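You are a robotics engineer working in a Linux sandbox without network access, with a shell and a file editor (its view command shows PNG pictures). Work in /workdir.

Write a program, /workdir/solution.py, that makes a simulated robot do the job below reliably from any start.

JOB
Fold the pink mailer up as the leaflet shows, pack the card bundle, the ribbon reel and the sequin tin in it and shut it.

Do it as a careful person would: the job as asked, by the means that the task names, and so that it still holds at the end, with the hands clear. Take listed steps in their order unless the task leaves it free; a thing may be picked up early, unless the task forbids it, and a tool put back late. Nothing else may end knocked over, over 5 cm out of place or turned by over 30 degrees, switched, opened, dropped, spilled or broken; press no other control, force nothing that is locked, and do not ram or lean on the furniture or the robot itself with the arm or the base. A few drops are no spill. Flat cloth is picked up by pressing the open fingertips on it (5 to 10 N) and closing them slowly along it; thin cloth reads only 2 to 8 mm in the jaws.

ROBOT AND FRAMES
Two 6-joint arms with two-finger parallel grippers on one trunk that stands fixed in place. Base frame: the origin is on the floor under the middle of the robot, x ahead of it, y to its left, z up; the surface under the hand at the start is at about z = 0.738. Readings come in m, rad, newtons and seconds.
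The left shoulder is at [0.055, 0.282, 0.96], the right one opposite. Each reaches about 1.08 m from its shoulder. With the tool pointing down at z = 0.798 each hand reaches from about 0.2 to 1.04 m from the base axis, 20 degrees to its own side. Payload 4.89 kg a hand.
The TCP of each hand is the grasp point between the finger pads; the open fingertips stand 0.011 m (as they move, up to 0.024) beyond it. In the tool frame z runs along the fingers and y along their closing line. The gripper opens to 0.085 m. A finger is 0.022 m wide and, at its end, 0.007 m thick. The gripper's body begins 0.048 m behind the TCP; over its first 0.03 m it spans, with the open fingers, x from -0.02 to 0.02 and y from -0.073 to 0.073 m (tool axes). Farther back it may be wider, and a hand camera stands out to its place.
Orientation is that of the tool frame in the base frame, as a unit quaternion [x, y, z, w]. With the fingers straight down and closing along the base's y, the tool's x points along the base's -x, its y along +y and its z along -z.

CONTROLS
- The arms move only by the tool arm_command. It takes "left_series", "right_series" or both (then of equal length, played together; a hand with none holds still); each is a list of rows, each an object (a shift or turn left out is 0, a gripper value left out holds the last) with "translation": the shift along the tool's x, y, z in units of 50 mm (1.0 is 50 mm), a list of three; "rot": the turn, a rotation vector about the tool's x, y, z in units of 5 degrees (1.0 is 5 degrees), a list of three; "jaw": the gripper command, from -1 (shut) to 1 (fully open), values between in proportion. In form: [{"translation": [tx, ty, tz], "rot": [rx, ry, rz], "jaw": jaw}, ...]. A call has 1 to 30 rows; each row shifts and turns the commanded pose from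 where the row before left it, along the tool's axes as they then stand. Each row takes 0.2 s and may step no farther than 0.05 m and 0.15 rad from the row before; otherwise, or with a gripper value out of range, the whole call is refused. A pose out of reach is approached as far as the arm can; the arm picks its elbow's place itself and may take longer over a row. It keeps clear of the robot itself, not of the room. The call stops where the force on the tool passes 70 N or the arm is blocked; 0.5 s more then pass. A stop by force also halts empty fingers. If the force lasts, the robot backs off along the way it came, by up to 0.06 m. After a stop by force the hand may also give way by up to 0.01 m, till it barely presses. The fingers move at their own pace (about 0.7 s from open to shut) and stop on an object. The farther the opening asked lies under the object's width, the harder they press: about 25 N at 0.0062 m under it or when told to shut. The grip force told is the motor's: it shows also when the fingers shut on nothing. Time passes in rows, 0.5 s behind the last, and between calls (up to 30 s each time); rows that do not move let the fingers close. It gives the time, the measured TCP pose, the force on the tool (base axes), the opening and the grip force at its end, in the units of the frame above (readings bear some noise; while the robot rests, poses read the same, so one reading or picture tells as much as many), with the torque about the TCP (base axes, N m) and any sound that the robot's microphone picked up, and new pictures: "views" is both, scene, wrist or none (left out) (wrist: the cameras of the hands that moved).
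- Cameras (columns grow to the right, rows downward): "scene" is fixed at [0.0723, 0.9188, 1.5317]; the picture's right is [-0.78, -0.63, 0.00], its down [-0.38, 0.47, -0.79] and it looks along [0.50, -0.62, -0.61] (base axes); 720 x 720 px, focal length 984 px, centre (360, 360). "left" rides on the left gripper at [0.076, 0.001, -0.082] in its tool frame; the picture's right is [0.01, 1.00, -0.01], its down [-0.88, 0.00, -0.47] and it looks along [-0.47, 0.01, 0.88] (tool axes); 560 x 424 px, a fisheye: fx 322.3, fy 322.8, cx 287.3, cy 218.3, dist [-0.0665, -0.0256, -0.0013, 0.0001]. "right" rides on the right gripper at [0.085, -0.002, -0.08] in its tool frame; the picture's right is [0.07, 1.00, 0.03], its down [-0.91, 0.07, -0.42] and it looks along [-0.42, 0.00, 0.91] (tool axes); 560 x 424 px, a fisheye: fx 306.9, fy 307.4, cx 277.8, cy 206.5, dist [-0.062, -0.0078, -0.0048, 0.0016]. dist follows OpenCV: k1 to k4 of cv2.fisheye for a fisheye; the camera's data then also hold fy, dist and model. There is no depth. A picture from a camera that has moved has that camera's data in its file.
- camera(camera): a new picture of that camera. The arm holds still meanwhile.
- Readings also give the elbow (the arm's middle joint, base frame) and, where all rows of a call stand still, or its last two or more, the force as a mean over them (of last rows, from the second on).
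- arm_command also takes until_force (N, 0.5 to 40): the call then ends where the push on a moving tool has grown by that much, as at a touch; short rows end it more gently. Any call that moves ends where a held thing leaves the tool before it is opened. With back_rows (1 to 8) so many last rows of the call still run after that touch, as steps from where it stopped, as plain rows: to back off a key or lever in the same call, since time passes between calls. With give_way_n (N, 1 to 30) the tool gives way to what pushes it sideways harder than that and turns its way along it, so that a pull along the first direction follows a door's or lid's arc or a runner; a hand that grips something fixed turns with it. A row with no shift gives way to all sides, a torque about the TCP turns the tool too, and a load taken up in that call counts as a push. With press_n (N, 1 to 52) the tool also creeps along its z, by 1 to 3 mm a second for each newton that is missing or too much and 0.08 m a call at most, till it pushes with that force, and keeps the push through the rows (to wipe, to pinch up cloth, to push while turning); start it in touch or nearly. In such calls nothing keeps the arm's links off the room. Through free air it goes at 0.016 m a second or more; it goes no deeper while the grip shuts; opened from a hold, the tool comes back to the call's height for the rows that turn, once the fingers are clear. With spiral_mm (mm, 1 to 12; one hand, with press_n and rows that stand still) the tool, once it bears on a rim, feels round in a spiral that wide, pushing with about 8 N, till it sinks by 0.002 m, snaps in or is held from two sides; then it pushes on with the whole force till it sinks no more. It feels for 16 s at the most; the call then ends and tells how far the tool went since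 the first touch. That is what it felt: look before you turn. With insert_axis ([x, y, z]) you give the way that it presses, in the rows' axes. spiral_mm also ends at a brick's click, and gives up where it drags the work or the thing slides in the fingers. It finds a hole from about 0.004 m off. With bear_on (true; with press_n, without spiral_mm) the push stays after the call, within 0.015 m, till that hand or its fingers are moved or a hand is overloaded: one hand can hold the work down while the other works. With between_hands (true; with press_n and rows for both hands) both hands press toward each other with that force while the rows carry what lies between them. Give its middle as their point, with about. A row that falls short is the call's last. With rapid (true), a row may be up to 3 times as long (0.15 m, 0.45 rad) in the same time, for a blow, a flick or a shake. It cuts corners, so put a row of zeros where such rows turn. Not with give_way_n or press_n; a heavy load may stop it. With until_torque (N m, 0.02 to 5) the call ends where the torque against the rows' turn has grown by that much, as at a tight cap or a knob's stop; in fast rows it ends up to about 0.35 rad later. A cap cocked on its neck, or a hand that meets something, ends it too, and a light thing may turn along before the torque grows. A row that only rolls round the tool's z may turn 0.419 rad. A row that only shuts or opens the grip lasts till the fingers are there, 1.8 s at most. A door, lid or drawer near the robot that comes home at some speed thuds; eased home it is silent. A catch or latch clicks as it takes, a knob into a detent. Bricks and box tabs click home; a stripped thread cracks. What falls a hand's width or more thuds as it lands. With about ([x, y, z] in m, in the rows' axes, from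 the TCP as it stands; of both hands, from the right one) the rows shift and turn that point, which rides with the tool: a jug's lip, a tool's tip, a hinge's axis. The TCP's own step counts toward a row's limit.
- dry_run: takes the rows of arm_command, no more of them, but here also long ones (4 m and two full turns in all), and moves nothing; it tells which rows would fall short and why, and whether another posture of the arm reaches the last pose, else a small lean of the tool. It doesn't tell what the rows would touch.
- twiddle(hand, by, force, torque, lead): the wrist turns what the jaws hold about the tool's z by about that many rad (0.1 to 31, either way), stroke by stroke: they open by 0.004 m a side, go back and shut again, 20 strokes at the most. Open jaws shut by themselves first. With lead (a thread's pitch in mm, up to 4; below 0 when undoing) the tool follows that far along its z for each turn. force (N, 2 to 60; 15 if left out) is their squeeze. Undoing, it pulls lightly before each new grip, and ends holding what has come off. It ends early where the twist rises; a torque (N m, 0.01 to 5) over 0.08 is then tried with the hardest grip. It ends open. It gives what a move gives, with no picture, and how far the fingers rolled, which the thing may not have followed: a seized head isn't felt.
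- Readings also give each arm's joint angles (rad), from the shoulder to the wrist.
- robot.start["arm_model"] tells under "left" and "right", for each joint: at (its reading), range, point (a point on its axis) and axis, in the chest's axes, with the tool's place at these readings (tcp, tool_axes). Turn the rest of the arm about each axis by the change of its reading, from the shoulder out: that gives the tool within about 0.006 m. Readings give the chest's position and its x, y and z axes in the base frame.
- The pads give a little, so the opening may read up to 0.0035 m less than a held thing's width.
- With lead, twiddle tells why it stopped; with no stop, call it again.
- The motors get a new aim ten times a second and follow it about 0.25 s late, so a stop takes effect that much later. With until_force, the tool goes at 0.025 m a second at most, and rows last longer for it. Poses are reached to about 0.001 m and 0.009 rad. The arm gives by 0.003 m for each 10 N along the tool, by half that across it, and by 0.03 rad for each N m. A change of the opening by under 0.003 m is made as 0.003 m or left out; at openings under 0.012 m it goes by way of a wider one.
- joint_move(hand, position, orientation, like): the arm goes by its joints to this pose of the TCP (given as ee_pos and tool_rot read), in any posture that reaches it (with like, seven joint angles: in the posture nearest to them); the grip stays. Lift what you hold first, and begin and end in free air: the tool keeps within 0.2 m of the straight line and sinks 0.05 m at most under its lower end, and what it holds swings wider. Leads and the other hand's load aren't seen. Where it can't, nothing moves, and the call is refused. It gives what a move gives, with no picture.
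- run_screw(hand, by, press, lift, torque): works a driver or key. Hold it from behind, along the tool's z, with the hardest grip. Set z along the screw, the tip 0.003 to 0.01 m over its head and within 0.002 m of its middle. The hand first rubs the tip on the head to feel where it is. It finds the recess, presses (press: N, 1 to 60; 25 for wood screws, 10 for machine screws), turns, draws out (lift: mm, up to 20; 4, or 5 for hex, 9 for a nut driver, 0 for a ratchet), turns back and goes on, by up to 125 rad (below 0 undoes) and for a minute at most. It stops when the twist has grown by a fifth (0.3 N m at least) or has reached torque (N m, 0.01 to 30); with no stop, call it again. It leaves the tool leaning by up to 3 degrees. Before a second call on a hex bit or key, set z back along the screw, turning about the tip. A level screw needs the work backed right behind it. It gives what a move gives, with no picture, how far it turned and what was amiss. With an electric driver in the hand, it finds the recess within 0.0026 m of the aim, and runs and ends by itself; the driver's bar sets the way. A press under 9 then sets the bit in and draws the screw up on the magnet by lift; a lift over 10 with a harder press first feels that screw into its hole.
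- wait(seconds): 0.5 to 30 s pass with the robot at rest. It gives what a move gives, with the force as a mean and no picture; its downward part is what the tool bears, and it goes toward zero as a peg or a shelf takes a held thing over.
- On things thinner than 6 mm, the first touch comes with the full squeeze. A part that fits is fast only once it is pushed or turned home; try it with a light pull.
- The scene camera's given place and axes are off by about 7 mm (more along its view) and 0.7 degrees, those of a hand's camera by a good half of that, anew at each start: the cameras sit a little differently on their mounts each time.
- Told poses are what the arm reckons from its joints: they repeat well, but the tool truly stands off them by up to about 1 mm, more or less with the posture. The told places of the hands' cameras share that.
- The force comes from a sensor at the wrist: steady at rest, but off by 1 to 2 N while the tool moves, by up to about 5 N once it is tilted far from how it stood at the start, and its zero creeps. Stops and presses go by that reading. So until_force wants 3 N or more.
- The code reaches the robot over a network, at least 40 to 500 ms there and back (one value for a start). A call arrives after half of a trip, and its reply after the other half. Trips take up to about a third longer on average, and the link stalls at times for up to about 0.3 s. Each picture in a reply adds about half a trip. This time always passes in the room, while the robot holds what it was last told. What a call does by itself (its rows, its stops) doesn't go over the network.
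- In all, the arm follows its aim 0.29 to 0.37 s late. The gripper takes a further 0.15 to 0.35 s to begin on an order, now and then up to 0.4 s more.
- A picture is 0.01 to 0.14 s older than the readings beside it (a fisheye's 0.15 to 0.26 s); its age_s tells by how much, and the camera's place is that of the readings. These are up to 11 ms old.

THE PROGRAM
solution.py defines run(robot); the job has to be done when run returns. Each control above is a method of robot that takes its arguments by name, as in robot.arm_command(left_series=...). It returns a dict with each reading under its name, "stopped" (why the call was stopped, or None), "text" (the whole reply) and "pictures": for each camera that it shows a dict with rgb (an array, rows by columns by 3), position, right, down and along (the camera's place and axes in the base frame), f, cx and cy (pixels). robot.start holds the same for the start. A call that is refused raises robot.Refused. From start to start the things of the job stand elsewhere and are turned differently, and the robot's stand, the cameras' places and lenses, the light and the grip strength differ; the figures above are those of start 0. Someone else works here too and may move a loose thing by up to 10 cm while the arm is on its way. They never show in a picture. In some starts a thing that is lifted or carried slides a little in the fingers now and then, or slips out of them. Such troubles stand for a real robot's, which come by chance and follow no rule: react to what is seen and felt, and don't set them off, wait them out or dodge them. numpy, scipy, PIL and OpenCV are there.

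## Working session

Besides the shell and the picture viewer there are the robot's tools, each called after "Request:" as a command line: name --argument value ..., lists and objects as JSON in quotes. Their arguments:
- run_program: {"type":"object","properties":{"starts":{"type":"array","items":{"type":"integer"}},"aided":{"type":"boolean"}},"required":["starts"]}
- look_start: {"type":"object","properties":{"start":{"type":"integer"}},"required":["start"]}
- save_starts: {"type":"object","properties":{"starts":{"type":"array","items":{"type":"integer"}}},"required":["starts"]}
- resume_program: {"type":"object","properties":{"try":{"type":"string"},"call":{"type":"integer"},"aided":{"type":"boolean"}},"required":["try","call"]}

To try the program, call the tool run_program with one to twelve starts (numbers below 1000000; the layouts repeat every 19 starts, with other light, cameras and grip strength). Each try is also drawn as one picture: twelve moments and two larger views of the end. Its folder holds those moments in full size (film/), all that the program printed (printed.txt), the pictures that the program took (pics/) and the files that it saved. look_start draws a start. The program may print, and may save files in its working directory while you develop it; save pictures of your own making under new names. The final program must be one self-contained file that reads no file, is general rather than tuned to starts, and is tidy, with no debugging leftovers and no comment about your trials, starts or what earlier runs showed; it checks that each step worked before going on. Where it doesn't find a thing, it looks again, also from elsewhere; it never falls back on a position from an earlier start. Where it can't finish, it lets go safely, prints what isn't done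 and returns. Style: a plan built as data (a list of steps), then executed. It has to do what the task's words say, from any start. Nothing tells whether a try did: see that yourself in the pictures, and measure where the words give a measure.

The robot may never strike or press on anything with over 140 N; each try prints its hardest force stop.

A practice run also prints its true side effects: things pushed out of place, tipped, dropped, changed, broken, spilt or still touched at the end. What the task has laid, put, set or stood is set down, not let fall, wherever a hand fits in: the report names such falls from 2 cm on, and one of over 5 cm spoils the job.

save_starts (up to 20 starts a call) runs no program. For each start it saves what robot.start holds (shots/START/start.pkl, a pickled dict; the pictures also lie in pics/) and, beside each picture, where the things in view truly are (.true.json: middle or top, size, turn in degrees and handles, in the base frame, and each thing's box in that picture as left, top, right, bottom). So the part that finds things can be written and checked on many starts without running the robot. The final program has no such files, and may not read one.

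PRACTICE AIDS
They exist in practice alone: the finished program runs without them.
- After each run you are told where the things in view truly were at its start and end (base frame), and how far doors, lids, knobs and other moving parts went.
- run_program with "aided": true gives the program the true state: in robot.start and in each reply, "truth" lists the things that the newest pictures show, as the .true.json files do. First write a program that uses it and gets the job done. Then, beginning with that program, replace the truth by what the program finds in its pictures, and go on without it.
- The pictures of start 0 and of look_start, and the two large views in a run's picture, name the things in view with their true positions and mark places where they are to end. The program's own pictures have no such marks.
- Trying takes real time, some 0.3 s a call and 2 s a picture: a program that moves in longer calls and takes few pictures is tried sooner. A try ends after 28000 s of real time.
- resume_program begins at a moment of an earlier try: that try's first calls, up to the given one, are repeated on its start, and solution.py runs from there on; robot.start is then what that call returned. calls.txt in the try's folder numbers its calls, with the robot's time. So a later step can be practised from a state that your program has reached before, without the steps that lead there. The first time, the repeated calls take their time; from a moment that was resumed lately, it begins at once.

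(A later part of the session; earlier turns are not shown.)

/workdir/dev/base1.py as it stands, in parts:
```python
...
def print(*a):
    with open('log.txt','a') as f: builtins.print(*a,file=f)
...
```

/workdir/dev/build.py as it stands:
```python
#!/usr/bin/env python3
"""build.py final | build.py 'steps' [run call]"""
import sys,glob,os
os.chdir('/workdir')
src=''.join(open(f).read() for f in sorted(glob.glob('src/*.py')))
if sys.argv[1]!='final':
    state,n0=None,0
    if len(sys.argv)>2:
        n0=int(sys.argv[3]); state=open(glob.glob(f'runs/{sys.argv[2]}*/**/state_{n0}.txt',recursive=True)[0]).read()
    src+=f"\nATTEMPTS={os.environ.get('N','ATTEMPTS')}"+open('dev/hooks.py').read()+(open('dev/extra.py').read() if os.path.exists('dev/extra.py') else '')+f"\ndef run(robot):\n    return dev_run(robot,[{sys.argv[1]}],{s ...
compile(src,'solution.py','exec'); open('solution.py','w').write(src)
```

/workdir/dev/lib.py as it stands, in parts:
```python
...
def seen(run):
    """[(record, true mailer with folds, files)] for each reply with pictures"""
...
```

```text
truly, parts that move: pink mailer left front ear turns from 90 (shut) to 0 (open) degrees: -0 at the start, -0 to 152.2 on the way, 89.6 at the end; pink mailer front wall turns from 90 (shut) to 0 (open) degrees: 0 at the start, 0 to 132.7 on the way, 89.3 at the end; pink mailer left outer wall turns from 90 (shut) to 0 (open) degrees: 0 at the start, 0 to 93.7 on the way, 89.6 at the end; pink mailer left wall top turns from 90 (shut) to 0 (open) degrees: 0 at the start, 0 to 99.4 on the way, 94 at the end; pink mailer left inner wall turns from 90 (shut) to 0 (open) degrees: 0 at the start, 0 to 110.1 on the way, 85.4 at the end; pink mailer left back ear turns from 90 (shut) to 0 (open) degrees: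 0 at the start, -0.9 to 155.5 on the way, 89.6 at the end; pink mailer right front ear turns from 90 (shut) to 0 (open) degrees: -0 at the start, -0 to 155.7 on the way, 89.5 at the end; pink mailer back wall turns from 90 (shut) to 0 (open) degrees: -0 at the start, -0 to 134.9 on the way, 91.1 at the end

start 230: the program ran to its end; ended at 778 s after 234 calls; force stops 0; side effects: none; picture: runs/085_start230/film.png
truly, at the start (base frame, m): pink mailer middle [0.71, 0.214, 0.732], turned -90.0 degrees; card bundle middle [0.891, -0.161, 0.745], turned 95.0 degrees; pink mailer inside top [0.714, 0.214, 0.734], turned -90.0 degrees; ribbon reel middle [0.813, -0.196, 0.745], turned -13.0 degrees; sequin tin middle [0.71, -0.234, 0.745], turned 104.0 degrees; pink mailer front wall middle [0.611, 0.214, 0.732], turned to 0.0 degrees (shut 90.0, open 0.0); pink mailer left front ear middle [0.612, 0.335, 0.732], turned to -0.0 degrees (shut 90.0, open 0.0); pink mailer left outer wall middle [0.71, 0.348, 0.732], turned to 0.0 degrees (shut 90.0, open 0.0); pink mailer right front ear middle [0.613, 0.093, 0.732], turned to -0.0 degrees (shut 90.0, open 0.0); pink mailer left wall top middle [0.71, 0.389, 0.732], turned to 0.0 degrees (shut 90.0, open 0.0); pink mailer right outer wall middle [0.71, 0.08, 0.732], turned to 0.0 degrees (shut 90.0, open 0.0); pink mailer left inner wall middle [0.71, 0.429, 0.732], turned to 0.0 degrees (shut 90.0, open 0.0); pink mailer back wall middle [0.809, 0.214, 0.732], turned to -0.0 degrees (shut 90.0, open 0.0); pink mailer left back ear middle [0.808, 0.335, 0.732], turned to 0.0 degrees (shut 90.0, open 0.0); pink mailer right wall top middle [0.71, 0.039, 0.732], turned to 0.0 degrees (shut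 90.0, open 0.0); pink mailer right inner wall middle [0.711, -0.001, 0.732], turned to 0.0 degrees (shut 90.0, open 0.0)
truly, at the end (base frame, m): pink mailer right wall top middle [0.728, 0.141, 0.807], turned to 92.5 degrees (shut 90.0, open 0.0); pink mailer left wall top middle [0.719, 0.327, 0.807], turned to 93.7 degrees (shut 90.0, open 0.0); pink mailer right lid wing middle [0.729, 0.152, 0.777], turned to 95.6 degrees (shut 90.0, open 0.0); pink mailer right outer wall middle [0.728, 0.137, 0.77], turned to 89.6 degrees (shut 90.0, open 0.0); pink mailer right inner wall middle [0.728, 0.145, 0.77], turned to 87.0 degrees (shut 90.0, open 0.0); pink mailer left lid wing middle [0.721, 0.316, 0.777], turned to 95.9 degrees (shut 90.0, open 0.0); pink mailer left outer wall middle [0.719, 0.331, 0.77], turned to 89.7 degrees (shut 90.0, open 0.0); pink mailer lid middle [0.724, 0.234, 0.805], turned to 91.2 degrees (shut 90.0, open 0.0); pink mailer left inner wall middle [0.719, 0.324, 0.77], turned to 85.8 degrees (shut 90.0, open 0.0); pink mailer front wall middle [0.662, 0.231, 0.769], turned to 89.3 degrees (shut 90.0, open 0.0); pink mailer back wall middle [0.785, 0.237, 0.77], turned to 91.0 degrees (shut 90.0, open 0.0); gift board middle [0.805, -0.212, 0.734], turned -67.0 degrees; purple t-shirt middle [0.924, 0.692, 0.763], its own corners (two of the hem, then the upper outer ends) [[1.002, 0.705, 0.732], [0.931, 0.688, 0.732], [0.864, 0.784, 0.732], [0.987, 0.621, 0.732]], the middle of its top edge [0.838, 0.705, 0.736], 20% lying open
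truly, parts that move: pink mailer front wall turns from 90 (shut) to 0 (open) degrees: 0 at the start, 0 to 122.4 on the way, 89.3 at the end; pink mailer left front ear turns from 90 (shut) to 0 (open) degrees: -0 at the start, -0 to 148.7 on the way, 89.6 at the end; pink mailer left outer wall turns from 90 (shut) to 0 (open) degrees: 0 at the start, 0 to 92.5 on the way, 89.7 at the end; pink mailer right front ear turns from 90 (shut) to 0 (open) degrees: -0 at the start, -0 to 153.8 on the way, 89.6 at the end; pink mailer left wall top turns from 90 (shut) to 0 (open) degrees: 0 at the start, 0 to 99.4 on the way, 93.7 at the end; pink mailer right outer wall turns from 90 (shut) to 0 (open) degrees: 0 at the start, 0 to 93.3 on the way, 89.6 at the end; pink mailer left inner wall turns from 90 (shut) to 0 (open) degrees: 0 at the start, 0 to 99.5 on the way, 85.8 at the end; pink mailer back wall turns from 90 (shut) to 0 (open) degrees: -0 at the start, -0 to 135.2 on the way, 91 at the end

start 231: the program ran to its end; ended at 738 s after 230 calls; force stops 0; side effects: none; picture: runs/085_start231/film.png
truly, at the start (base frame, m): pink mailer middle [0.538, 0.065, 0.736], turned -60.0 degrees; card bundle middle [0.646, -0.23, 0.748], turned -26.0 degrees; pink mailer inside top [0.542, 0.067, 0.737], turned -60.0 degrees; ribbon reel middle [0.536, -0.227, 0.75], turned 12.0 degrees; sequin tin middle [0.477, -0.177, 0.749], turned -37.0 degrees; gift board middle [0.569, -0.213, 0.737], turned -118.0 degrees; pink mailer back wall middle [0.621, 0.112, 0.736], turned to -0.0 degrees (shut 90.0, open 0.0); pink mailer left outer wall middle [0.477, 0.173, 0.736], turned to 0.0 degrees (shut 90.0, open 0.0); pink mailer left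 back ear middle [0.562, 0.212, 0.736], turned to 0.0 degrees (shut 90.0, open 0.0); pink mailer front wall middle [0.456, 0.018, 0.736], turned to 0.0 degrees (shut 90.0, open 0.0); succulent middle [0.744, -0.431, 0.789], turned -11.0 degrees; pink mailer left wall top middle [0.459, 0.204, 0.736], turned to 0.0 degrees (shut 90.0, open 0.0); pink mailer right outer wall middle [0.6, -0.044, 0.736], turned to 0.0 degrees (shut 90.0, open 0.0); pink mailer right back ear middle [0.677, 0.01, 0.736], turned to 0.0 degrees (shut 90.0, open 0.0); pink mailer left front ear middle [0.399, 0.12, 0.736], turned to -0.0 degrees (shut 90.0, open 0.0); pink mailer lid middle [0.702, 0.158, 0.736], turned to 0.0 degrees (shut 90.0, open 0.0)
truly, at the end (base frame, m): pink mailer right wall top middle [0.633, 0.034, 0.801], turned to 92.3 degrees (shut 90.0, open 0.0); pink mailer left wall top middle [0.592, 0.206, 0.801], turned to 94.0 degrees (shut 90.0, open 0.0); pink mailer right lid wing middle [0.632, 0.044, 0.775], turned to 95.7 degrees (shut 90.0, open 0.0); pink mailer right outer wall middle [0.633, 0.03, 0.769], turned to 89.6 degrees (shut 90.0, open 0.0); pink mailer right inner wall middle [0.632, 0.037, 0.769], turned to 87.0 degrees (shut 90.0, open 0.0); pink mailer left lid wing middle [0.596, 0.196, 0.775], turned to 96.2 degrees (shut 90.0, open 0.0); pink mailer left outer wall middle [0.591, 0.21, 0.769], turned to 89.6 degrees (shut 90.0, open 0.0); pink mailer left inner wall middle [0.593, 0.203, 0.768], turned to 85.3 degrees (shut 90.0, open 0.0); pink mailer lid middle [0.613, 0.12, 0.799], turned to 91.2 degrees (shut 90.0, open 0.0); pink mailer front wall middle [0.551, 0.106, 0.768], turned to 89.4 degrees (shut 90.0, open 0.0); pink mailer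 tuck flap middle [0.554, 0.106, 0.767], turned to 88.4 degrees (shut 90.0, open 0.0); pink mailer back wall middle [0.673, 0.134, 0.768], turned to 91.0 degrees (shut 90.0, open 0.0); gift board middle [0.568, -0.214, 0.737], turned -118.0 degrees
truly, parts that move: pink mailer back wall turns from 90 (shut) to 0 (open) degrees: -0 at the start, -0 to 135.2 on the way, 91 at the end; pink mailer left outer wall turns from 90 (shut) to 0 (open) degrees: 0 at the start, 0 to 93.8 on the way, 89.6 at the end; pink mailer left back ear turns from 90 (shut) to 0 (open) degrees: 0 at the start, -1.2 to 155.8 on the way, 89.6 at the end; pink mailer front wall turns from 90 (shut) to 0 (open) degrees: 0 at the start, 0 to 131 on the way, 89.4 at the end; pink mailer left wall top turns from 90 (shut) to 0 (open) degrees: 0 at the start, 0 to 99.4 on the way, 94 at the end; pink mailer right outer wall turns from 90 (shut) to 0 (open) degrees: 0 at the start, 0 to 93.5 on the way, 89.6 at the end; pink mailer right back ear turns from 90 (shut) to 0 (open) degrees: 0 at the start, -1.2 to 157.2 on the way, 89.5 at the end; pink mailer left front ear turns from 90 (shut) to 0 (open) degrees: -0 at the start, -0 to 152.7 on the way, 89.6 at the end

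start 232: the program ran to its end; ended at 744 s after 228 calls; force stops 0; side effects: none; picture: runs/085_start232/film.png
truly, at the start (base frame, m): pink mailer middle [0.427, 0.22, 0.737], turned -91.0 degrees; card bundle middle [0.549, -0.02, 0.749], turned -155.0 degrees; pink mailer inside top [0.431, 0.22, 0.739], turned -91.0 degrees; ribbon reel middle [0.465, -0.154, 0.75], turned 173.0 degrees; sequin tin middle [0.479, -0.085, 0.75], turned 118.0 degrees; pink mailer left lid wing middle [0.609, 0.322, 0.737], turned to 0.0 degrees (shut 90.0, open 0.0); pink mailer left back ear middle [0.518, 0.334, 0.737], turned to 0.0 degrees (shut 90.0, open 0.0); succulent middle [0.661, -0.274, 0.79], turned -88.0 degrees; gift board middle [0.506, -0.085, 0.738], turned -34.0 degrees; pink mailer left wall top middle [0.428, 0.378, 0.737], turned to 0.0 degrees (shut 90.0, open 0.0); pink mailer left inner wall middle [0.428, 0.413, 0.737], turned to 0.0 degrees (shut 90.0, open 0.0); pink mailer left outer wall middle [0.428, 0.343, 0.737], turned to -0.0 degrees (shut 90.0, open 0.0); pink mailer lid middle [0.608, 0.219, 0.737], turned to -0.0 degrees (shut 90.0, open 0.0); pink mailer back wall middle [0.518, 0.22, 0.737], turned to -0.0 degrees (shut 90.0, open 0.0); pink mailer tuck flap middle [0.695, 0.218, 0.737], turned to -0.0 degrees (shut 90.0, open 0.0); leaflet middle [0.872, 0.336, 0.868], turned -78.0 degrees
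truly, at the end (base frame, m): pink mailer right wall top middle [0.607, 0.206, 0.8], turned to 91.9 degrees (shut 90.0, open 0.0); pink mailer left wall top middle [0.608, 0.382, 0.8], turned to 94.5 degrees (shut 90.0, open 0.0); pink mailer right lid wing middle [0.609, 0.216, 0.775], turned to 94.9 degrees (shut 90.0, open 0.0); pink mailer right outer wall middle [0.607, 0.202, 0.769], turned to 89.6 degrees (shut 90.0, open 0.0); pink mailer right inner wall middle [0.607, 0.21, 0.769], turned to 87.5 degrees (shut 90.0, open 0.0); pink mailer left lid wing middle [0.61, 0.372, 0.775], turned to 94.4 degrees (shut 90.0, open 0.0); pink mailer left outer wall middle [0.608, 0.385, 0.769], turned to 89.6 degrees (shut 90.0, open 0.0); pink mailer left inner wall middle [0.608, 0.378, 0.769], turned to 84.8 degrees (shut 90.0, open 0.0); pink mailer lid middle [0.608, 0.294, 0.798], turned to 91.3 degrees (shut 90.0, open 0.0); pink mailer front wall middle [0.547, 0.294, 0.769], turned to 89.5 degrees (shut 90.0, open 0.0); pink mailer back wall middle [0.667, 0.293, 0.769], turned to 90.9 degrees (shut 90.0, open 0.0); gift board middle [0.506, -0.085, 0.738], turned -34.0 degrees; leaflet middle [0.872, 0.336, 0.868], turned -78.0 degrees; purple t-shirt middle [0.592, 0.784, 0.768], its own corners (two of the hem, then the upper outer ends) [[0.668, 0.804, 0.737], [0.599, 0.782, 0.737], [0.524, 0.871, 0.737], [0.66, 0.72, 0.737]], the middle of its top edge [0.505, 0.79, 0.741], 20% lying open
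truly, parts that move: pink mailer left lid wing turns from 90 (shut) to 0 (open) degrees: 0 at the start, -0.9 to 161.7 on the way, 94.4 at the end; pink mailer left back ear turns from 90 (shut) to 0 (open) degrees: 0 at the start, -0.3 to 155.8 on the way, 89.5 at the end; pink mailer left wall top turns from 90 (shut) to 0 (open) degrees: 0 at the start, 0 to 99.2 on the way, 94.5 at the end; pink mailer left inner wall turns from 90 (shut) to 0 (open) degrees: 0 at the start, 0 to 98.6 on the way, 84.8 at the end; pink mailer left outer wall turns from 90 (shut) to 0 (open) degrees: -0 at the start, -0 to 93.5 on the way, 89.6 at the end; pink mailer lid turns from 90 (shut) to 0 (open) degrees: -0 at the start, -7.8 to 91.3 on the way, 91.3 at the end; pink mailer back wall turns from 90 (shut) to 0 (open) degrees: -0 at the start, -0 to 134.3 on the way, 90.9 at the end; pink mailer tuck flap turns from 90 (shut) to 0 (open) degrees: -0 at the start, -0.7 to 111.5 on the way, 88.3 at the end
```

```bash
cd /workdir && rm -rf dev/src_run85; cp -r src dev/src_run85; dev/r 085 110; grep -B8 -m1 "passed its" runs/085_start228/log.txt | cut -c1-110; grep -h "lock_tabs:19" runs/085*/log.txt | grep -c click;  grep -h "lock_tabs:19" runs/085*/log.txt | wc -l
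```

```text
# 085_start215 (L6)  DONE t=800 real=1325 call=241 lid=91 tuck=88 |box(0,1,2) y0 t0 card[5, -39, 12]t0 ribb[33, 47, 12]t0 sequ[-12, 35, 12]t0
# 085_start217 (L8)  DONE t=805 real=1341 call=231 lid=91 tuck=88 |box(1,-1,1) y0 t0 card[4, -36, 11]t0 ribb[29, 44, 12]t0 sequ[-20, 34, 12]t0
# 085_start223 (L14)  DONE t=868 real=1434 call=255 lid=91 tuck=88 |box(1,0,1) y-0 t0 card[6, -37, 11]t0 ribb[35, 41, 11]t0 sequ[-12, 35, 11]t0
FAILED pack('sequin tin',) call=200 stopped in row 15 (right hand): the held thing left the tool; the commande
# 085_start224 (L15)  DONE t=778 real=1254 call=228 lid=91 tuck=89 Li=85 Rw=98 |box(0,-0,1) y-0 t0 card[5, -35, 10]t0 ribb[34, 47, 10]t0 sequ[-18, 37, 11]t0
FAILED pack('sequin tin',) call=174 the sequin tin is not in the jaws
# 085_start225 (L16)  DONE t=820 real=1388 call=245 lid=91 tuck=88 |box(-0,1,-0) y-0 t0 card[8, -35, 10]t0 ribb[32, 43, 10]t0 sequ[-18, 35, 10]t0
# 085_start226 (L17)  DONE t=724 real=1225 call=234 lid=91 tuck=89 Li=85 |box(1,0,1) y0 t0 card[7, -37, 11]t0 ribb[36, 48, 10]t0 sequ[-14, 34, 11]t0
# 085_start227 (L18)  DONE t=795 real=1288 call=243 lid=91 tuck=88 |box(0,-1,1) y-0 t0 card[4, -39, 11]t0 ribb[33, 36, 12]t0 sequ[-18, 33, 12]t0
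FAILED pack('ribbon reel',) call=173 the ribbon reel is not in the jaws
# 085_start228 (L0)  DONE t=763 real=1232 call=238 lid=91 tuck=88 |box(-0,0,1) y-0 t0 card[3, -36, 11]t0 ribb[37, 46, 11]t0 sequ[-12, 34, 12]t0
FAILED raise_front_wall() call=42 stopped in row 8 (left hand): the force on the tool passed its limit at 70 N
# 085_start229 (L1)  DONE t=782 real=1237 call=223 lid=91 tuck=88 Li=85 |box(1,0,0) y-0 t0 card[6, -35, 10]t0 ribb[36, 42, 10]t0 sequ[-16, 34, 11]t0
# 085_start230 (L2)  DONE t=777 real=1267 call=234 lid=91 tuck=88 |box(1,-1,-0) y0 t0 card[5, -35, 10]t0 ribb[31, 40, 10]t0 sequ[-19, 36, 10]t0
# 085_start231 (L3)  DONE t=738 real=1200 call=230 lid=91 tuck=88 Li=85 |box(0,1,1) y-0 t0 card[6, -38, 10]t0 ribb[37, 40, 11]t0 sequ[-11, 35, 11]t0
# 085_start232 (L4)  DONE t=743 real=1219 call=228 lid=91 tuck=88 Li=85 |box(1,0,2) y0 t0 card[5, -38, 12]t0 ribb[36, 40, 12]t0 sequ[-15, 37, 12]t0
29 approach:2 l; 
30 approach:6 l; B=72
31 raise_front_:5 l F(-8,-2,37) e(-0,0,-5); 
32 raise_front_:5 l F(0,-1,40) e(3,1,0); 
33 approach:2 [l F(0,-1,40)] r; 
34 approach:6 r; 
35 prise_up:13 r e(0,0,4);  touch
36 prise_up:14 r F(-12,-2,6) e(8,-0,1); 
37 prise_up:16 r e(-28,13,-42); |box(1,1,1) y1 t0 stops so far: 1, the hardest at 70 N stopped in row 8 (left 
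0
0
```

```bash
cd /workdir && python3 - <<'EOF'
import pickle,base64
for run,g in (('085_start224','sequin tin'),('085_start227','ribbon reel'),('085_start223','sequin tin')):
    last=None;o=[]
    for l in open(f'runs/{run}/seen.txt'):
        r=pickle.loads(base64.b64decode(l)); c=r['T'].get(g,{}).get('centre')
        if c and (last is None or max(abs(a-b) for a,b in zip(c,last))>.006): o.append(f"{r['n']}:{c}"); last=c
    print(run,*o)
EOF
grep -h -B7 "^TROUBLE" runs/085_start227/log.txt | cut -c1-90
python3 dev/build.py final && md5sum solution.py && cp solution.py dev/solution_run86.py && awk 'length>130' solution.py | wc -l
```

```text
085_start224 1:[0.614, -0.202, 0.752] 170:[0.668, -0.192, 0.752] 181:[0.49, 0.132, 0.843] 186:[0.492, 0.134, 0.749]
085_start227 1:[0.481, -0.284, 0.755] 169:[0.423, -0.33, 0.755] 180:[0.532, 0.11, 0.847] 185:[0.552, 0.117, 0.752]
085_start223 1:[0.733, -0.036, 0.763] 195:[0.604, 0.212, 0.757] 207:[0.58, 0.37, 0.853] 212:[0.582, 0.373, 0.76]
163 pack:6 l o85.1; 
164 sight_gift:5 r F(-1,-2,-1) o70.0; 
  gift ribbon reel [1.2 0.8 0.9]
165 take_gift:3 r F(-1,-2,-1) o73.9; 
166 take_gift:4 r F(-1,-2,0) e(0,0,23) o73.9;  touch
167 take_gift:7 r F(-1,-2,-1) o73.9; 
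168 take_gift:8 r F(-1,-2,-1); 
TROUBLE Failed('the ribbon reel is not in the jaws') F=89 B=90 lid=-1 Lfe=90 Lbe=90 Lo=90 
5c564be52f8597c87d01c8aa32610b44  solution.py
0
```

Request:
run_program --starts '[233,234,235,236,237,238,240,241,242,243,244,245]'

```text
start 233: the program ran to its end; ended at 829 s after 239 calls; force stops 0; side effects: none; picture: runs/086_start233/film.png
truly, at the start (base frame, m): pink mailer middle [0.68, 0.247, 0.749], turned -62.0 degrees; card bundle middle [0.692, -0.067, 0.762], turned -132.0 degrees; pink mailer inside top [0.684, 0.249, 0.75], turned -62.0 degrees; ribbon reel middle [0.711, -0.169, 0.761], turned -129.0 degrees; sequin tin middle [0.747, -0.246, 0.762], turned 8.0 degrees; pink mailer left front ear middle [0.537, 0.311, 0.749], turned to -0.0 degrees (shut 90.0, open 0.0); pink mailer front wall middle [0.594, 0.201, 0.749], turned to 0.0 degrees (shut 90.0, open 0.0); gift board middle [0.715, -0.138, 0.75], turned 12.0 degrees; pink mailer left outer wall middle [0.616, 0.368, 0.749], turned to -0.0 degrees (shut 90.0, open 0.0); pink mailer left wall top middle [0.597, 0.403, 0.749], turned to 0.0 degrees (shut 90.0, open 0.0); pink mailer left inner wall middle [0.578, 0.438, 0.749], turned to 0.0 degrees (shut 90.0, open 0.0); pink mailer left back ear middle [0.707, 0.401, 0.749], turned to 0.0 degrees (shut 90.0, open 0.0); pink mailer right front ear middle [0.653, 0.092, 0.749], turned to -0.0 degrees (shut 90.0, open 0.0); pink mailer back wall middle [0.766, 0.292, 0.749], turned to -0.0 degrees (shut 90.0, open 0.0); spray bottle middle [0.979, -0.277, 0.882], turned 144.0 degrees; pink mailer right outer wall middle [0.744, 0.126, 0.749], turned to -0.0 degrees (shut 90.0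, open 0.0)
truly, at the end (base frame, m): pink mailer right wall top middle [0.7, 0.176, 0.822], turned to 92.7 degrees (shut 90.0, open 0.0); pink mailer left wall top middle [0.64, 0.36, 0.822], turned to 93.5 degrees (shut 90.0, open 0.0); pink mailer right lid wing middle [0.698, 0.187, 0.792], turned to 96.5 degrees (shut 90.0, open 0.0); pink mailer right outer wall middle [0.702, 0.173, 0.786], turned to 89.6 degrees (shut 90.0, open 0.0); pink mailer right inner wall middle [0.699, 0.179, 0.786], turned to 86.7 degrees (shut 90.0, open 0.0); pink mailer left lid wing middle [0.645, 0.35, 0.792], turned to 96.1 degrees (shut 90.0, open 0.0); pink mailer left outer wall middle [0.639, 0.363, 0.786], turned to 89.6 degrees (shut 90.0, open 0.0); pink mailer left inner wall middle [0.641, 0.357, 0.786], turned to 85.9 degrees (shut 90.0, open 0.0); pink mailer lid middle [0.671, 0.268, 0.82], turned to 91.3 degrees (shut 90.0, open 0.0); pink mailer front wall middle [0.613, 0.249, 0.785], turned to 89.4 degrees (shut 90.0, open 0.0); pink mailer back wall middle [0.727, 0.287, 0.786], turned to 91.0 degrees (shut 90.0, open 0.0); gift board middle [0.715, -0.138, 0.75], turned 12.0 degrees
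truly, parts that move: pink mailer left front ear turns from 90 (shut) to 0 (open) degrees: -0 at the start, -0 to 147.1 on the way, 89.5 at the end; pink mailer front wall turns from 90 (shut) to 0 (open) degrees: 0 at the start, 0 to 116.6 on the way, 89.4 at the end; pink mailer left outer wall turns from 90 (shut) to 0 (open) degrees: -0 at the start, -0 to 93.1 on the way, 89.6 at the end; pink mailer left wall top turns from 90 (shut) to 0 (open) degrees: 0 at the start, 0 to 99.5 on the way, 93.5 at the end; pink mailer left inner wall turns from 90 (shut) to 0 (open) degrees: 0 at the start, 0 to 107.5 on the way, 85.9 at the end; pink mailer left back ear turns from 90 (shut) to 0 (open) degrees: 0 at the start, -0.9 to 152.3 on the way, 89.9 at the end; pink mailer right front ear turns from 90 (shut) to 0 (open) degrees: -0 at the start, -0 to 153 on the way, 89.5 at the end; pink mailer back wall turns from 90 (shut) to 0 (open) degrees: -0 at the start, -0 to 135 on the way, 91 at the end
The mailer is folded, packed and shut.

start 234: the program ran to its end; ended at 785 s after 237 calls; force stops 0; side effects: none; picture: runs/086_start234/film.png
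truly, at the start (base frame, m): pink mailer middle [0.759, 0.197, 0.736], turned -49.0 degrees; card bundle middle [0.807, -0.258, 0.75], turned 98.0 degrees; pink mailer inside top [0.762, 0.2, 0.737], turned -49.0 degrees; ribbon reel middle [0.798, -0.156, 0.749], turned 10.0 degrees; sequin tin middle [0.792, -0.072, 0.749], turned 93.0 degrees; pink mailer left front ear middle [0.604, 0.227, 0.736], turned to -0.0 degrees (shut 90.0, open 0.0); pink mailer left outer wall middle [0.67, 0.301, 0.736], turned to 0.0 degrees (shut 90.0, open 0.0); pink mailer left wall top middle [0.643, 0.332, 0.736], turned to 0.0 degrees (shut 90.0, open 0.0); pink mailer front wall middle [0.684, 0.132, 0.736], turned to 0.0 degrees (shut 90.0, open 0.0); pink mailer left inner wall middle [0.617, 0.362, 0.736], turned to 0.0 degrees (shut 90.0, open 0.0); pink mailer left back ear middle [0.753, 0.355, 0.736], turned to 0.0 degrees (shut 90.0, open 0.0); pink mailer back wall middle [0.835, 0.262, 0.736], turned to -0.0 degrees (shut 90.0, open 0.0); pink mailer right front ear middle [0.765, 0.04, 0.736], turned to -0.0 degrees (shut 90.0, open 0.0); pink mailer right outer wall middle [0.848, 0.094, 0.736], turned to 0.0 degrees (shut 90.0, open 0.0); pink mailer left lid wing middle [0.833, 0.415, 0.736], turned to 0.0 degrees (shut 90.0, open 0.0); pink mailer right back ear middle [0.914, 0.168, 0.736], turned to 0.0 degrees (shut 90.0, open 0.0)
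truly, at the end (base frame, m): pink mailer right wall top middle [0.748, 0.114, 0.811], turned to 93.1 degrees (shut 90.0, open 0.0); pink mailer left wall top middle [0.735, 0.305, 0.811], turned to 94.0 degrees (shut 90.0, open 0.0); pink mailer right lid wing middle [0.748, 0.126, 0.78], turned to 97.1 degrees (shut 90.0, open 0.0); pink mailer right outer wall middle [0.748, 0.111, 0.774], turned to 89.7 degrees (shut 90.0, open 0.0); pink mailer right inner wall middle [0.748, 0.118, 0.774], turned to 86.3 degrees (shut 90.0, open 0.0); pink mailer left lid wing middle [0.737, 0.294, 0.78], turned to 96.3 degrees (shut 90.0, open 0.0); pink mailer left outer wall middle [0.735, 0.309, 0.774], turned to 89.7 degrees (shut 90.0, open 0.0); pink mailer left inner wall middle [0.735, 0.301, 0.774], turned to 85.5 degrees (shut 90.0, open 0.0); pink mailer lid middle [0.742, 0.21, 0.809], turned to 91.2 degrees (shut 90.0, open 0.0); pink mailer front wall middle [0.679, 0.205, 0.773], turned to 89.3 degrees (shut 90.0, open 0.0); pink mailer back wall middle [0.803, 0.214, 0.774], turned to 91.0 degrees (shut 90.0, open 0.0); gift board middle [0.806, -0.187, 0.738], turned -169.0 degrees
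truly, parts that move: pink mailer left front ear turns from 90 (shut) to 0 (open) degrees: -0 at the start, -0 to 149.3 on the way, 89.6 at the end; pink mailer left outer wall turns from 90 (shut) to 0 (open) degrees: 0 at the start, 0 to 93.4 on the way, 89.7 at the end; pink mailer left wall top turns from 90 (shut) to 0 (open) degrees: 0 at the start, 0 to 99.4 on the way, 94 at the end; pink mailer front wall turns from 90 (shut) to 0 (open) degrees: 0 at the start, 0 to 123 on the way, 89.3 at the end; pink mailer left inner wall turns from 90 (shut) to 0 (open) degrees: 0 at the start, 0 to 109 on the way, 85.5 at the end; pink mailer left back ear turns from 90 (shut) to 0 (open) degrees: 0 at the start, -2.1 to 152.5 on the way, 89.6 at the end; pink mailer back wall turns from 90 (shut) to 0 (open) degrees: -0 at the start, -0 to 136 on the way, 91 at the end; pink mailer right front ear turns from 90 (shut) to 0 (open) degrees: -0 at the start, -0 to 155.1 on the way, 89.6 at the end
The mailer is folded, packed and shut.

start 235: the program ran to its end; ended at 801 s after 233 calls; force stops 0; side effects: none; picture: runs/086_start235/film.png
truly, at the start (base frame, m): pink mailer middle [0.572, 0.375, 0.747], turned -79.0 degrees; card bundle middle [0.802, 0.029, 0.759], turned 18.0 degrees; pink mailer inside top [0.576, 0.375, 0.748], turned -79.0 degrees; ribbon reel middle [0.878, 0.078, 0.76], turned 160.0 degrees; sequin tin middle [0.944, 0.097, 0.759], turned 147.0 degrees; pink mailer left back ear middle [0.641, 0.519, 0.747], turned to 0.0 degrees (shut 90.0, open 0.0); pink mailer left outer wall middle [0.546, 0.511, 0.747], turned to 0.0 degrees (shut 90.0, open 0.0); pink mailer left wall top middle [0.539, 0.548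, 0.747], turned to 0.0 degrees (shut 90.0, open 0.0); pink mailer left inner wall middle [0.532, 0.584, 0.747], turned to 0.0 degrees (shut 90.0, open 0.0); pink mailer back wall middle [0.666, 0.392, 0.747], turned to -0.0 degrees (shut 90.0, open 0.0); pink mailer left front ear middle [0.455, 0.484, 0.747], turned to -0.0 degrees (shut 90.0, open 0.0); pink mailer left lid wing middle [0.737, 0.527, 0.747], turned to 0.0 degrees (shut 90.0, open 0.0); pink mailer front wall middle [0.478, 0.357, 0.747], turned to 0.0 degrees (shut 90.0, open 0.0); pink mailer lid middle [0.759, 0.41, 0.747], turned to -0.0 degrees (shut 90.0, open 0.0); pink mailer right inner wall middle [0.612, 0.165, 0.747], turned to 0.0 degrees (shut 90.0, open 0.0); pink mailer right wall top middle [0.605, 0.201, 0.747], turned to 0.0 degrees (shut 90.0, open 0.0)
truly, at the end (base frame, m): pink mailer right wall top middle [0.691, 0.203, 0.815], turned to 91.9 degrees (shut 90.0, open 0.0); pink mailer left wall top middle [0.659, 0.404, 0.815], turned to 90.6 degrees (shut 90.0, open 0.0); pink mailer right lid wing middle [0.69, 0.214, 0.787], turned to 96.3 degrees (shut 90.0, open 0.0); pink mailer right outer wall middle [0.692, 0.199, 0.781], turned to 89.6 degrees (shut 90.0, open 0.0); pink mailer right inner wall middle [0.691, 0.206, 0.781], turned to 87.5 degrees (shut 90.0, open 0.0); pink mailer left lid wing middle [0.662, 0.393, 0.787], turned to 96.8 degrees (shut 90.0, open 0.0); pink mailer left outer wall middle [0.659, 0.407, 0.781], turned to 89.6 degrees (shut 90.0, open 0.0); pink mailer left inner wall middle [0.66, 0.4, 0.781], turned to 88.8 degrees (shut 90.0, open 0.0); pink mailer lid middle [0.675, 0.303, 0.813], turned to 91.1 degrees (shut 90.0, open 0.0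); pink mailer front wall middle [0.614, 0.294, 0.781], turned to 89.2 degrees (shut 90.0, open 0.0); pink mailer back wall middle [0.736, 0.313, 0.781], turned to 91.1 degrees (shut 90.0, open 0.0); gift board middle [0.858, 0.072, 0.748], turned 124.0 degrees; leaflet middle [0.968, 0.516, 0.878], turned -68.0 degrees
truly, parts that move: pink mailer left back ear turns from 90 (shut) to 0 (open) degrees: 0 at the start, -1.7 to 154.7 on the way, 89.5 at the end; pink mailer left outer wall turns from 90 (shut) to 0 (open) degrees: 0 at the start, 0 to 93.8 on the way, 89.6 at the end; pink mailer left wall top turns from 90 (shut) to 0 (open) degrees: 0 at the start, 0 to 99.4 on the way, 90.6 at the end; pink mailer left inner wall turns from 90 (shut) to 0 (open) degrees: 0 at the start, 0 to 107.7 on the way, 88.8 at the end; pink mailer back wall turns from 90 (shut) to 0 (open) degrees: -0 at the start, -0 to 135.7 on the way, 91.1 at the end; pink mailer left front ear turns from 90 (shut) to 0 (open) degrees: -0 at the start, -0 to 151.7 on the way, 89.5 at the end; pink mailer left lid wing turns from 90 (shut) to 0 (open) degrees: 0 at the start, -0.8 to 164.1 on the way, 96.8 at the end; pink mailer front wall turns from 90 (shut) to 0 (open) degrees: 0 at the start, 0 to 130.5 on the way, 89.2 at the end
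The mailer is folded, packed and shut.

start 236: the program ran to its end; ended at 767 s after 228 calls; force stops 0; side effects: none; picture: runs/086_start236/film.png
truly, at the start (base frame, m): pink mailer middle [0.469, 0.07, 0.74], turned -79.0 degrees; card bundle middle [0.516, -0.324, 0.753], turned -117.0 degrees; pink mailer inside top [0.473, 0.071, 0.742], turned -79.0 degrees; ribbon reel middle [0.424, -0.329, 0.754], turned 4.0 degrees; sequin tin middle [0.338, -0.295, 0.754], turned -88.0 degrees; succulent middle [0.654, -0.473, 0.787], turned 73.0 degrees; gift board middle [0.449, -0.323, 0.742], turned -95.0 degrees; mug middle [0.806, -0.366, 0.788], turned -77.0 degrees; pink mailer right back ear middle [0.583, -0.031, 0.74], turned to 0.0 degrees (shut 90.0, open 0.0); pink mailer back wall middle [0.562, 0.087, 0.74], turned to -0.0 degrees (shut 90.0, open 0.0); pink mailer right inner wall middle [0.508, -0.139, 0.74], turned to 0.0 degrees (shut 90.0, open 0.0); pink mailer right outer wall middle [0.494, -0.061, 0.74], turned to -0.0 degrees (shut 90.0, open 0.0); pink mailer right lid wing middle [0.674, -0.007, 0.74], turned to 0.0 degrees (shut 90.0, open 0.0); pink mailer lid middle [0.653, 0.105, 0.74], turned to -0.0 degrees (shut 90.0, open 0.0); pink mailer right wall top middle [0.501, -0.1, 0.74], turned to 0.0 degrees (shut 90.0, open 0.0); pink mailer right front ear middle [0.4, -0.065, 0.74], turned to -0.0 degrees (shut 90.0, open 0.0)
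truly, at the end (base frame, m): pink mailer right wall top middle [0.545, -0.016, 0.813], turned to 92.9 degrees (shut 90.0, open 0.0); pink mailer left wall top middle [0.501, 0.167, 0.813], turned to 94.0 degrees (shut 90.0, open 0.0); pink mailer right lid wing middle [0.543, -0.005, 0.784], turned to 96.9 degrees (shut 90.0, open 0.0); pink mailer right outer wall middle [0.545, -0.019, 0.777], turned to 89.6 degrees (shut 90.0, open 0.0); pink mailer right inner wall middle [0.544, -0.012, 0.777], turned to 86.5 degrees (shut 90.0, open 0.0); pink mailer left lid wing middle [0.504, 0.156, 0.784], turned to 96.7 degrees (shut 90.0, open 0.0); pink mailer left outer wall middle [0.5, 0.17, 0.777], turned to 89.6 degrees (shut 90.0, open 0.0); pink mailer left inner wall middle [0.502, 0.163, 0.777], turned to 85.5 degrees (shut 90.0, open 0.0); pink mailer lid middle [0.523, 0.075, 0.811], turned to 91.3 degrees (shut 90.0, open 0.0); pink mailer front wall middle [0.466, 0.062, 0.776], turned to 89.3 degrees (shut 90.0, open 0.0); pink mailer back wall middle [0.579, 0.089, 0.777], turned to 91.0 degrees (shut 90.0, open 0.0); gift board middle [0.449, -0.323, 0.742], turned -95.0 degrees; mug middle [0.806, -0.366, 0.788], turned -77.0 degrees
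truly, parts that move: pink mailer right back ear turns from 90 (shut) to 0 (open) degrees: 0 at the start, -0.4 to 155.4 on the way, 89.5 at the end; pink mailer back wall turns from 90 (shut) to 0 (open) degrees: -0 at the start, -0 to 134.4 on the way, 91 at the end; pink mailer right inner wall turns from 90 (shut) to 0 (open) degrees: 0 at the start, 0 to 109.5 on the way, 86.5 at the end; pink mailer right outer wall turns from 90 (shut) to 0 (open) degrees: -0 at the start, -0 to 92.9 on the way, 89.6 at the end; pink mailer right lid wing turns from 90 (shut) to 0 (open) degrees: 0 at the start, -0.6 to 164 on the way, 96.9 at the end; pink mailer lid turns from 90 (shut) to 0 (open) degrees: -0 at the start, -6.5 to 91.3 on the way, 91.3 at the end; pink mailer right wall top turns from 90 (shut) to 0 (open) degrees: 0 at the start, 0 to 94.9 on the way, 92.9 at the end; pink mailer right front ear turns from 90 (shut) to 0 (open) degrees: -0 at the start, -0 to 153.6 on the way, 89.5 at the end
The mailer is folded, packed and shut.

start 237: the program ran to its end; ended at 345 s after 84 calls; force stops 0; side effects: none; picture: runs/086_start237/film.png
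truly, at the start (base frame, m): pink mailer middle [0.516, 0.183, 0.75], turned -123.0 degrees; card bundle middle [0.715, -0.134, 0.764], turned -173.0 degrees; pink mailer inside top [0.52, 0.181, 0.752], turned -123.0 degrees; ribbon reel middle [0.633, -0.157, 0.763], turned -31.0 degrees; sequin tin middle [0.554, -0.205, 0.762], turned 148.0 degrees; spray bottle middle [0.6, -0.451, 0.883], turned -71.0 degrees; gift board middle [0.654, -0.173, 0.752], turned -69.0 degrees; pink mailer front wall middle [0.439, 0.234, 0.75], turned to 0.0 degrees (shut 90.0, open 0.0); pink mailer left front ear middle [0.509, 0.339, 0.75], turned to -0.0 degrees (shut 90.0, open 0.0); pink mailer left outer wall middle [0.592, 0.299, 0.75], turned to -0.0 degrees (shut 90.0, open 0.0); mug middle [0.752, -0.367, 0.794], turned 167.0 degrees; pink mailer left wall top middle [0.614, 0.331, 0.75], turned to 0.0 degrees (shut 90.0, open 0.0); pink mailer back wall middle [0.594, 0.132, 0.75], turned to -0.0 degrees (shut 90.0, open 0.0); pink mailer left back ear middle [0.662, 0.238, 0.75], turned to 0.0 degrees (shut 90.0, open 0.0); pink mailer left inner wall middle [0.634, 0.363, 0.75], turned to 0.0 degrees (shut 90.0, open 0.0); pink mailer right front ear middle [0.37, 0.128, 0.75], turned to -0.0 degrees (shut 90.0, open 0.0)
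truly, at the end (base frame, m): pink mailer middle [0.586, 0.281, 0.757], turned -73.0 degrees; card bundle middle [0.715, -0.134, 0.764], turned -173.0 degrees; pink mailer inside top [0.59, 0.282, 0.758], turned -73.0 degrees; ribbon reel middle [0.633, -0.157, 0.763], turned -31.0 degrees; sequin tin middle [0.554, -0.205, 0.762], turned 148.0 degrees; pink mailer left front ear middle [0.478, 0.379, 0.792], turned to 0.0 degrees (shut 90.0, open 0.0); pink mailer right front ear middle [0.553, 0.139, 0.793], turned to 0.7 degrees (shut 90.0, open 0.0); pink mailer left wall top middle [0.533, 0.45, 0.757], turned to 0.0 degrees (shut 90.0, open 0.0); pink mailer right wall top middle [0.64, 0.112, 0.757], turned to 0.1 degrees (shut 90.0, open 0.0); pink mailer left inner wall middle [0.522, 0.486, 0.757], turned to -0.0 degrees (shut 90.0, open 0.0); pink mailer right inner wall middle [0.651, 0.076, 0.757], turned to -0.0 degrees (shut 90.0, open 0.0); pink mailer left outer wall middle [0.545, 0.413, 0.757], turned to 0.0 degrees (shut 90.0, open 0.0); pink mailer right outer wall middle [0.628, 0.149, 0.757], turned to 0.0 degrees (shut 90.0, open 0.0); pink mailer front wall middle [0.515, 0.259, 0.793], turned to 54.2 degrees (shut 90.0, open 0.0); pink mailer left back ear middle [0.636, 0.429, 0.755], turned to 0.5 degrees (shut 90.0, open 0.0); pink mailer right back ear middle [0.711, 0.188, 0.754], turned to -0.5 degrees (shut 90.0, open 0.0)
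truly, parts that move: pink mailer front wall turns from 90 (shut) to 0 (open) degrees: 0 at the start, 0 to 115 on the way, 54.2 at the end; pink mailer left front ear turns from 90 (shut) to 0 (open) degrees: -0 at the start, -0 to -0 on the way, 0 at the end; pink mailer left outer wall turns from 90 (shut) to 0 (open) degrees: -0 at the start, -0 to 0.1 on the way, 0 at the end; pink mailer left wall top turns from 90 (shut) to 0 (open) degrees: 0 at the start, 0 to 0.1 on the way, 0 at the end; pink mailer back wall turns from 90 (shut) to 0 (open) degrees: -0 at the start, -0 to 134.8 on the way, 13.5 at the end; pink mailer left back ear turns from 90 (shut) to 0 (open) degrees: 0 at the start, -4.5 to 0.5 on the way, 0.5 at the end; pink mailer left inner wall turns from 90 (shut) to 0 (open) degrees: 0 at the start, 0 to 0 on the way, -0 at the end; pink mailer right front ear turns from 90 (shut) to 0 (open) degrees: -0 at the start, -0 to 0.7 on the way, 0.7 at the end
Could not fold the left ears in: the mailer does not look as it should
Could not fold the left ears in: the mailer does not look as it should
Could not fold the left ears in: the mailer does not look as it should
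Could not fold the left ears in: the mailer does not look as it should
Not done: fold the left ears in; fold the right ears in; raise the left side wall; raise the right side wall; roll the right side wall over; roll the left side wall over; slide the mailer to where its lid is in reach; pack the card bundle; pack the ribbon reel; pack the sequin tin; fold the lid's left wing; fold the lid's right wing; fold the tuck flap; shut the lid.

start 238: the program ran to its end; ended at 790 s after 245 calls; force stops 0; side effects: none; picture: runs/086_start238/film.png
truly, at the start (base frame, m): pink mailer middle [0.436, 0.124, 0.751], turned -139.0 degrees; card bundle middle [0.562, -0.266, 0.764], turned -124.0 degrees; pink mailer inside top [0.439, 0.121, 0.753], turned -139.0 degrees; ribbon reel middle [0.472, -0.284, 0.763], turned -80.0 degrees; sequin tin middle [0.416, -0.243, 0.764], turned 75.0 degrees; pink mailer left back ear middle [0.586, 0.139, 0.751], turned to 0.0 degrees (shut 90.0, open 0.0); pink mailer back wall middle [0.495, 0.057, 0.751], turned to -0.0 degrees (shut 90.0, open 0.0); pink mailer left lid wing middle [0.637, 0.065, 0.751], turned to 0.0 degrees (shut 90.0, open 0.0); pink mailer left outer wall middle [0.537, 0.211, 0.751], turned to -0.0 degrees (shut 90.0, open 0.0); pink mailer lid middle [0.552, -0.009, 0.751], turned to -0.0 degrees (shut 90.0, open 0.0); pink mailer left wall top middle [0.563, 0.234, 0.751], turned to 0.0 degrees (shut 90.0, open 0.0); pink mailer left inner wall middle [0.59, 0.257, 0.751], turned to 0.0 degrees (shut 90.0, open 0.0); pink mailer left front ear middle [0.472, 0.271, 0.751], turned to -0.0 degrees (shut 90.0, open 0.0); pink mailer front wall middle [0.378, 0.191, 0.751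], turned to 0.0 degrees (shut 90.0, open 0.0); pink mailer tuck flap middle [0.606, -0.072, 0.751], turned to -0.0 degrees (shut 90.0, open 0.0); pink mailer right back ear middle [0.401, -0.023, 0.751], turned to 0.0 degrees (shut 90.0, open 0.0)
truly, at the end (base frame, m): pink mailer right wall top middle [0.566, 0.036, 0.815], turned to 92.2 degrees (shut 90.0, open 0.0); pink mailer left wall top middle [0.521, 0.226, 0.815], turned to 92.9 degrees (shut 90.0, open 0.0); pink mailer right lid wing middle [0.565, 0.046, 0.789], turned to 95.1 degrees (shut 90.0, open 0.0); pink mailer right outer wall middle [0.567, 0.032, 0.783], turned to 89.6 degrees (shut 90.0, open 0.0); pink mailer right inner wall middle [0.565, 0.039, 0.783], turned to 87.2 degrees (shut 90.0, open 0.0); pink mailer left lid wing middle [0.525, 0.215, 0.79], turned to 97.3 degrees (shut 90.0, open 0.0); pink mailer left outer wall middle [0.52, 0.229, 0.783], turned to 89.6 degrees (shut 90.0, open 0.0); pink mailer left inner wall middle [0.522, 0.222, 0.783], turned to 86.4 degrees (shut 90.0, open 0.0); pink mailer lid middle [0.544, 0.131, 0.813], turned to 91.2 degrees (shut 90.0, open 0.0); pink mailer front wall middle [0.488, 0.118, 0.783], turned to 89.2 degrees (shut 90.0, open 0.0); pink mailer back wall middle [0.598, 0.144, 0.783], turned to 91.2 degrees (shut 90.0, open 0.0); gift board middle [0.496, -0.262, 0.753], turned -94.0 degrees; leaflet middle [0.9, 0.041, 0.882], turned -98.0 degrees
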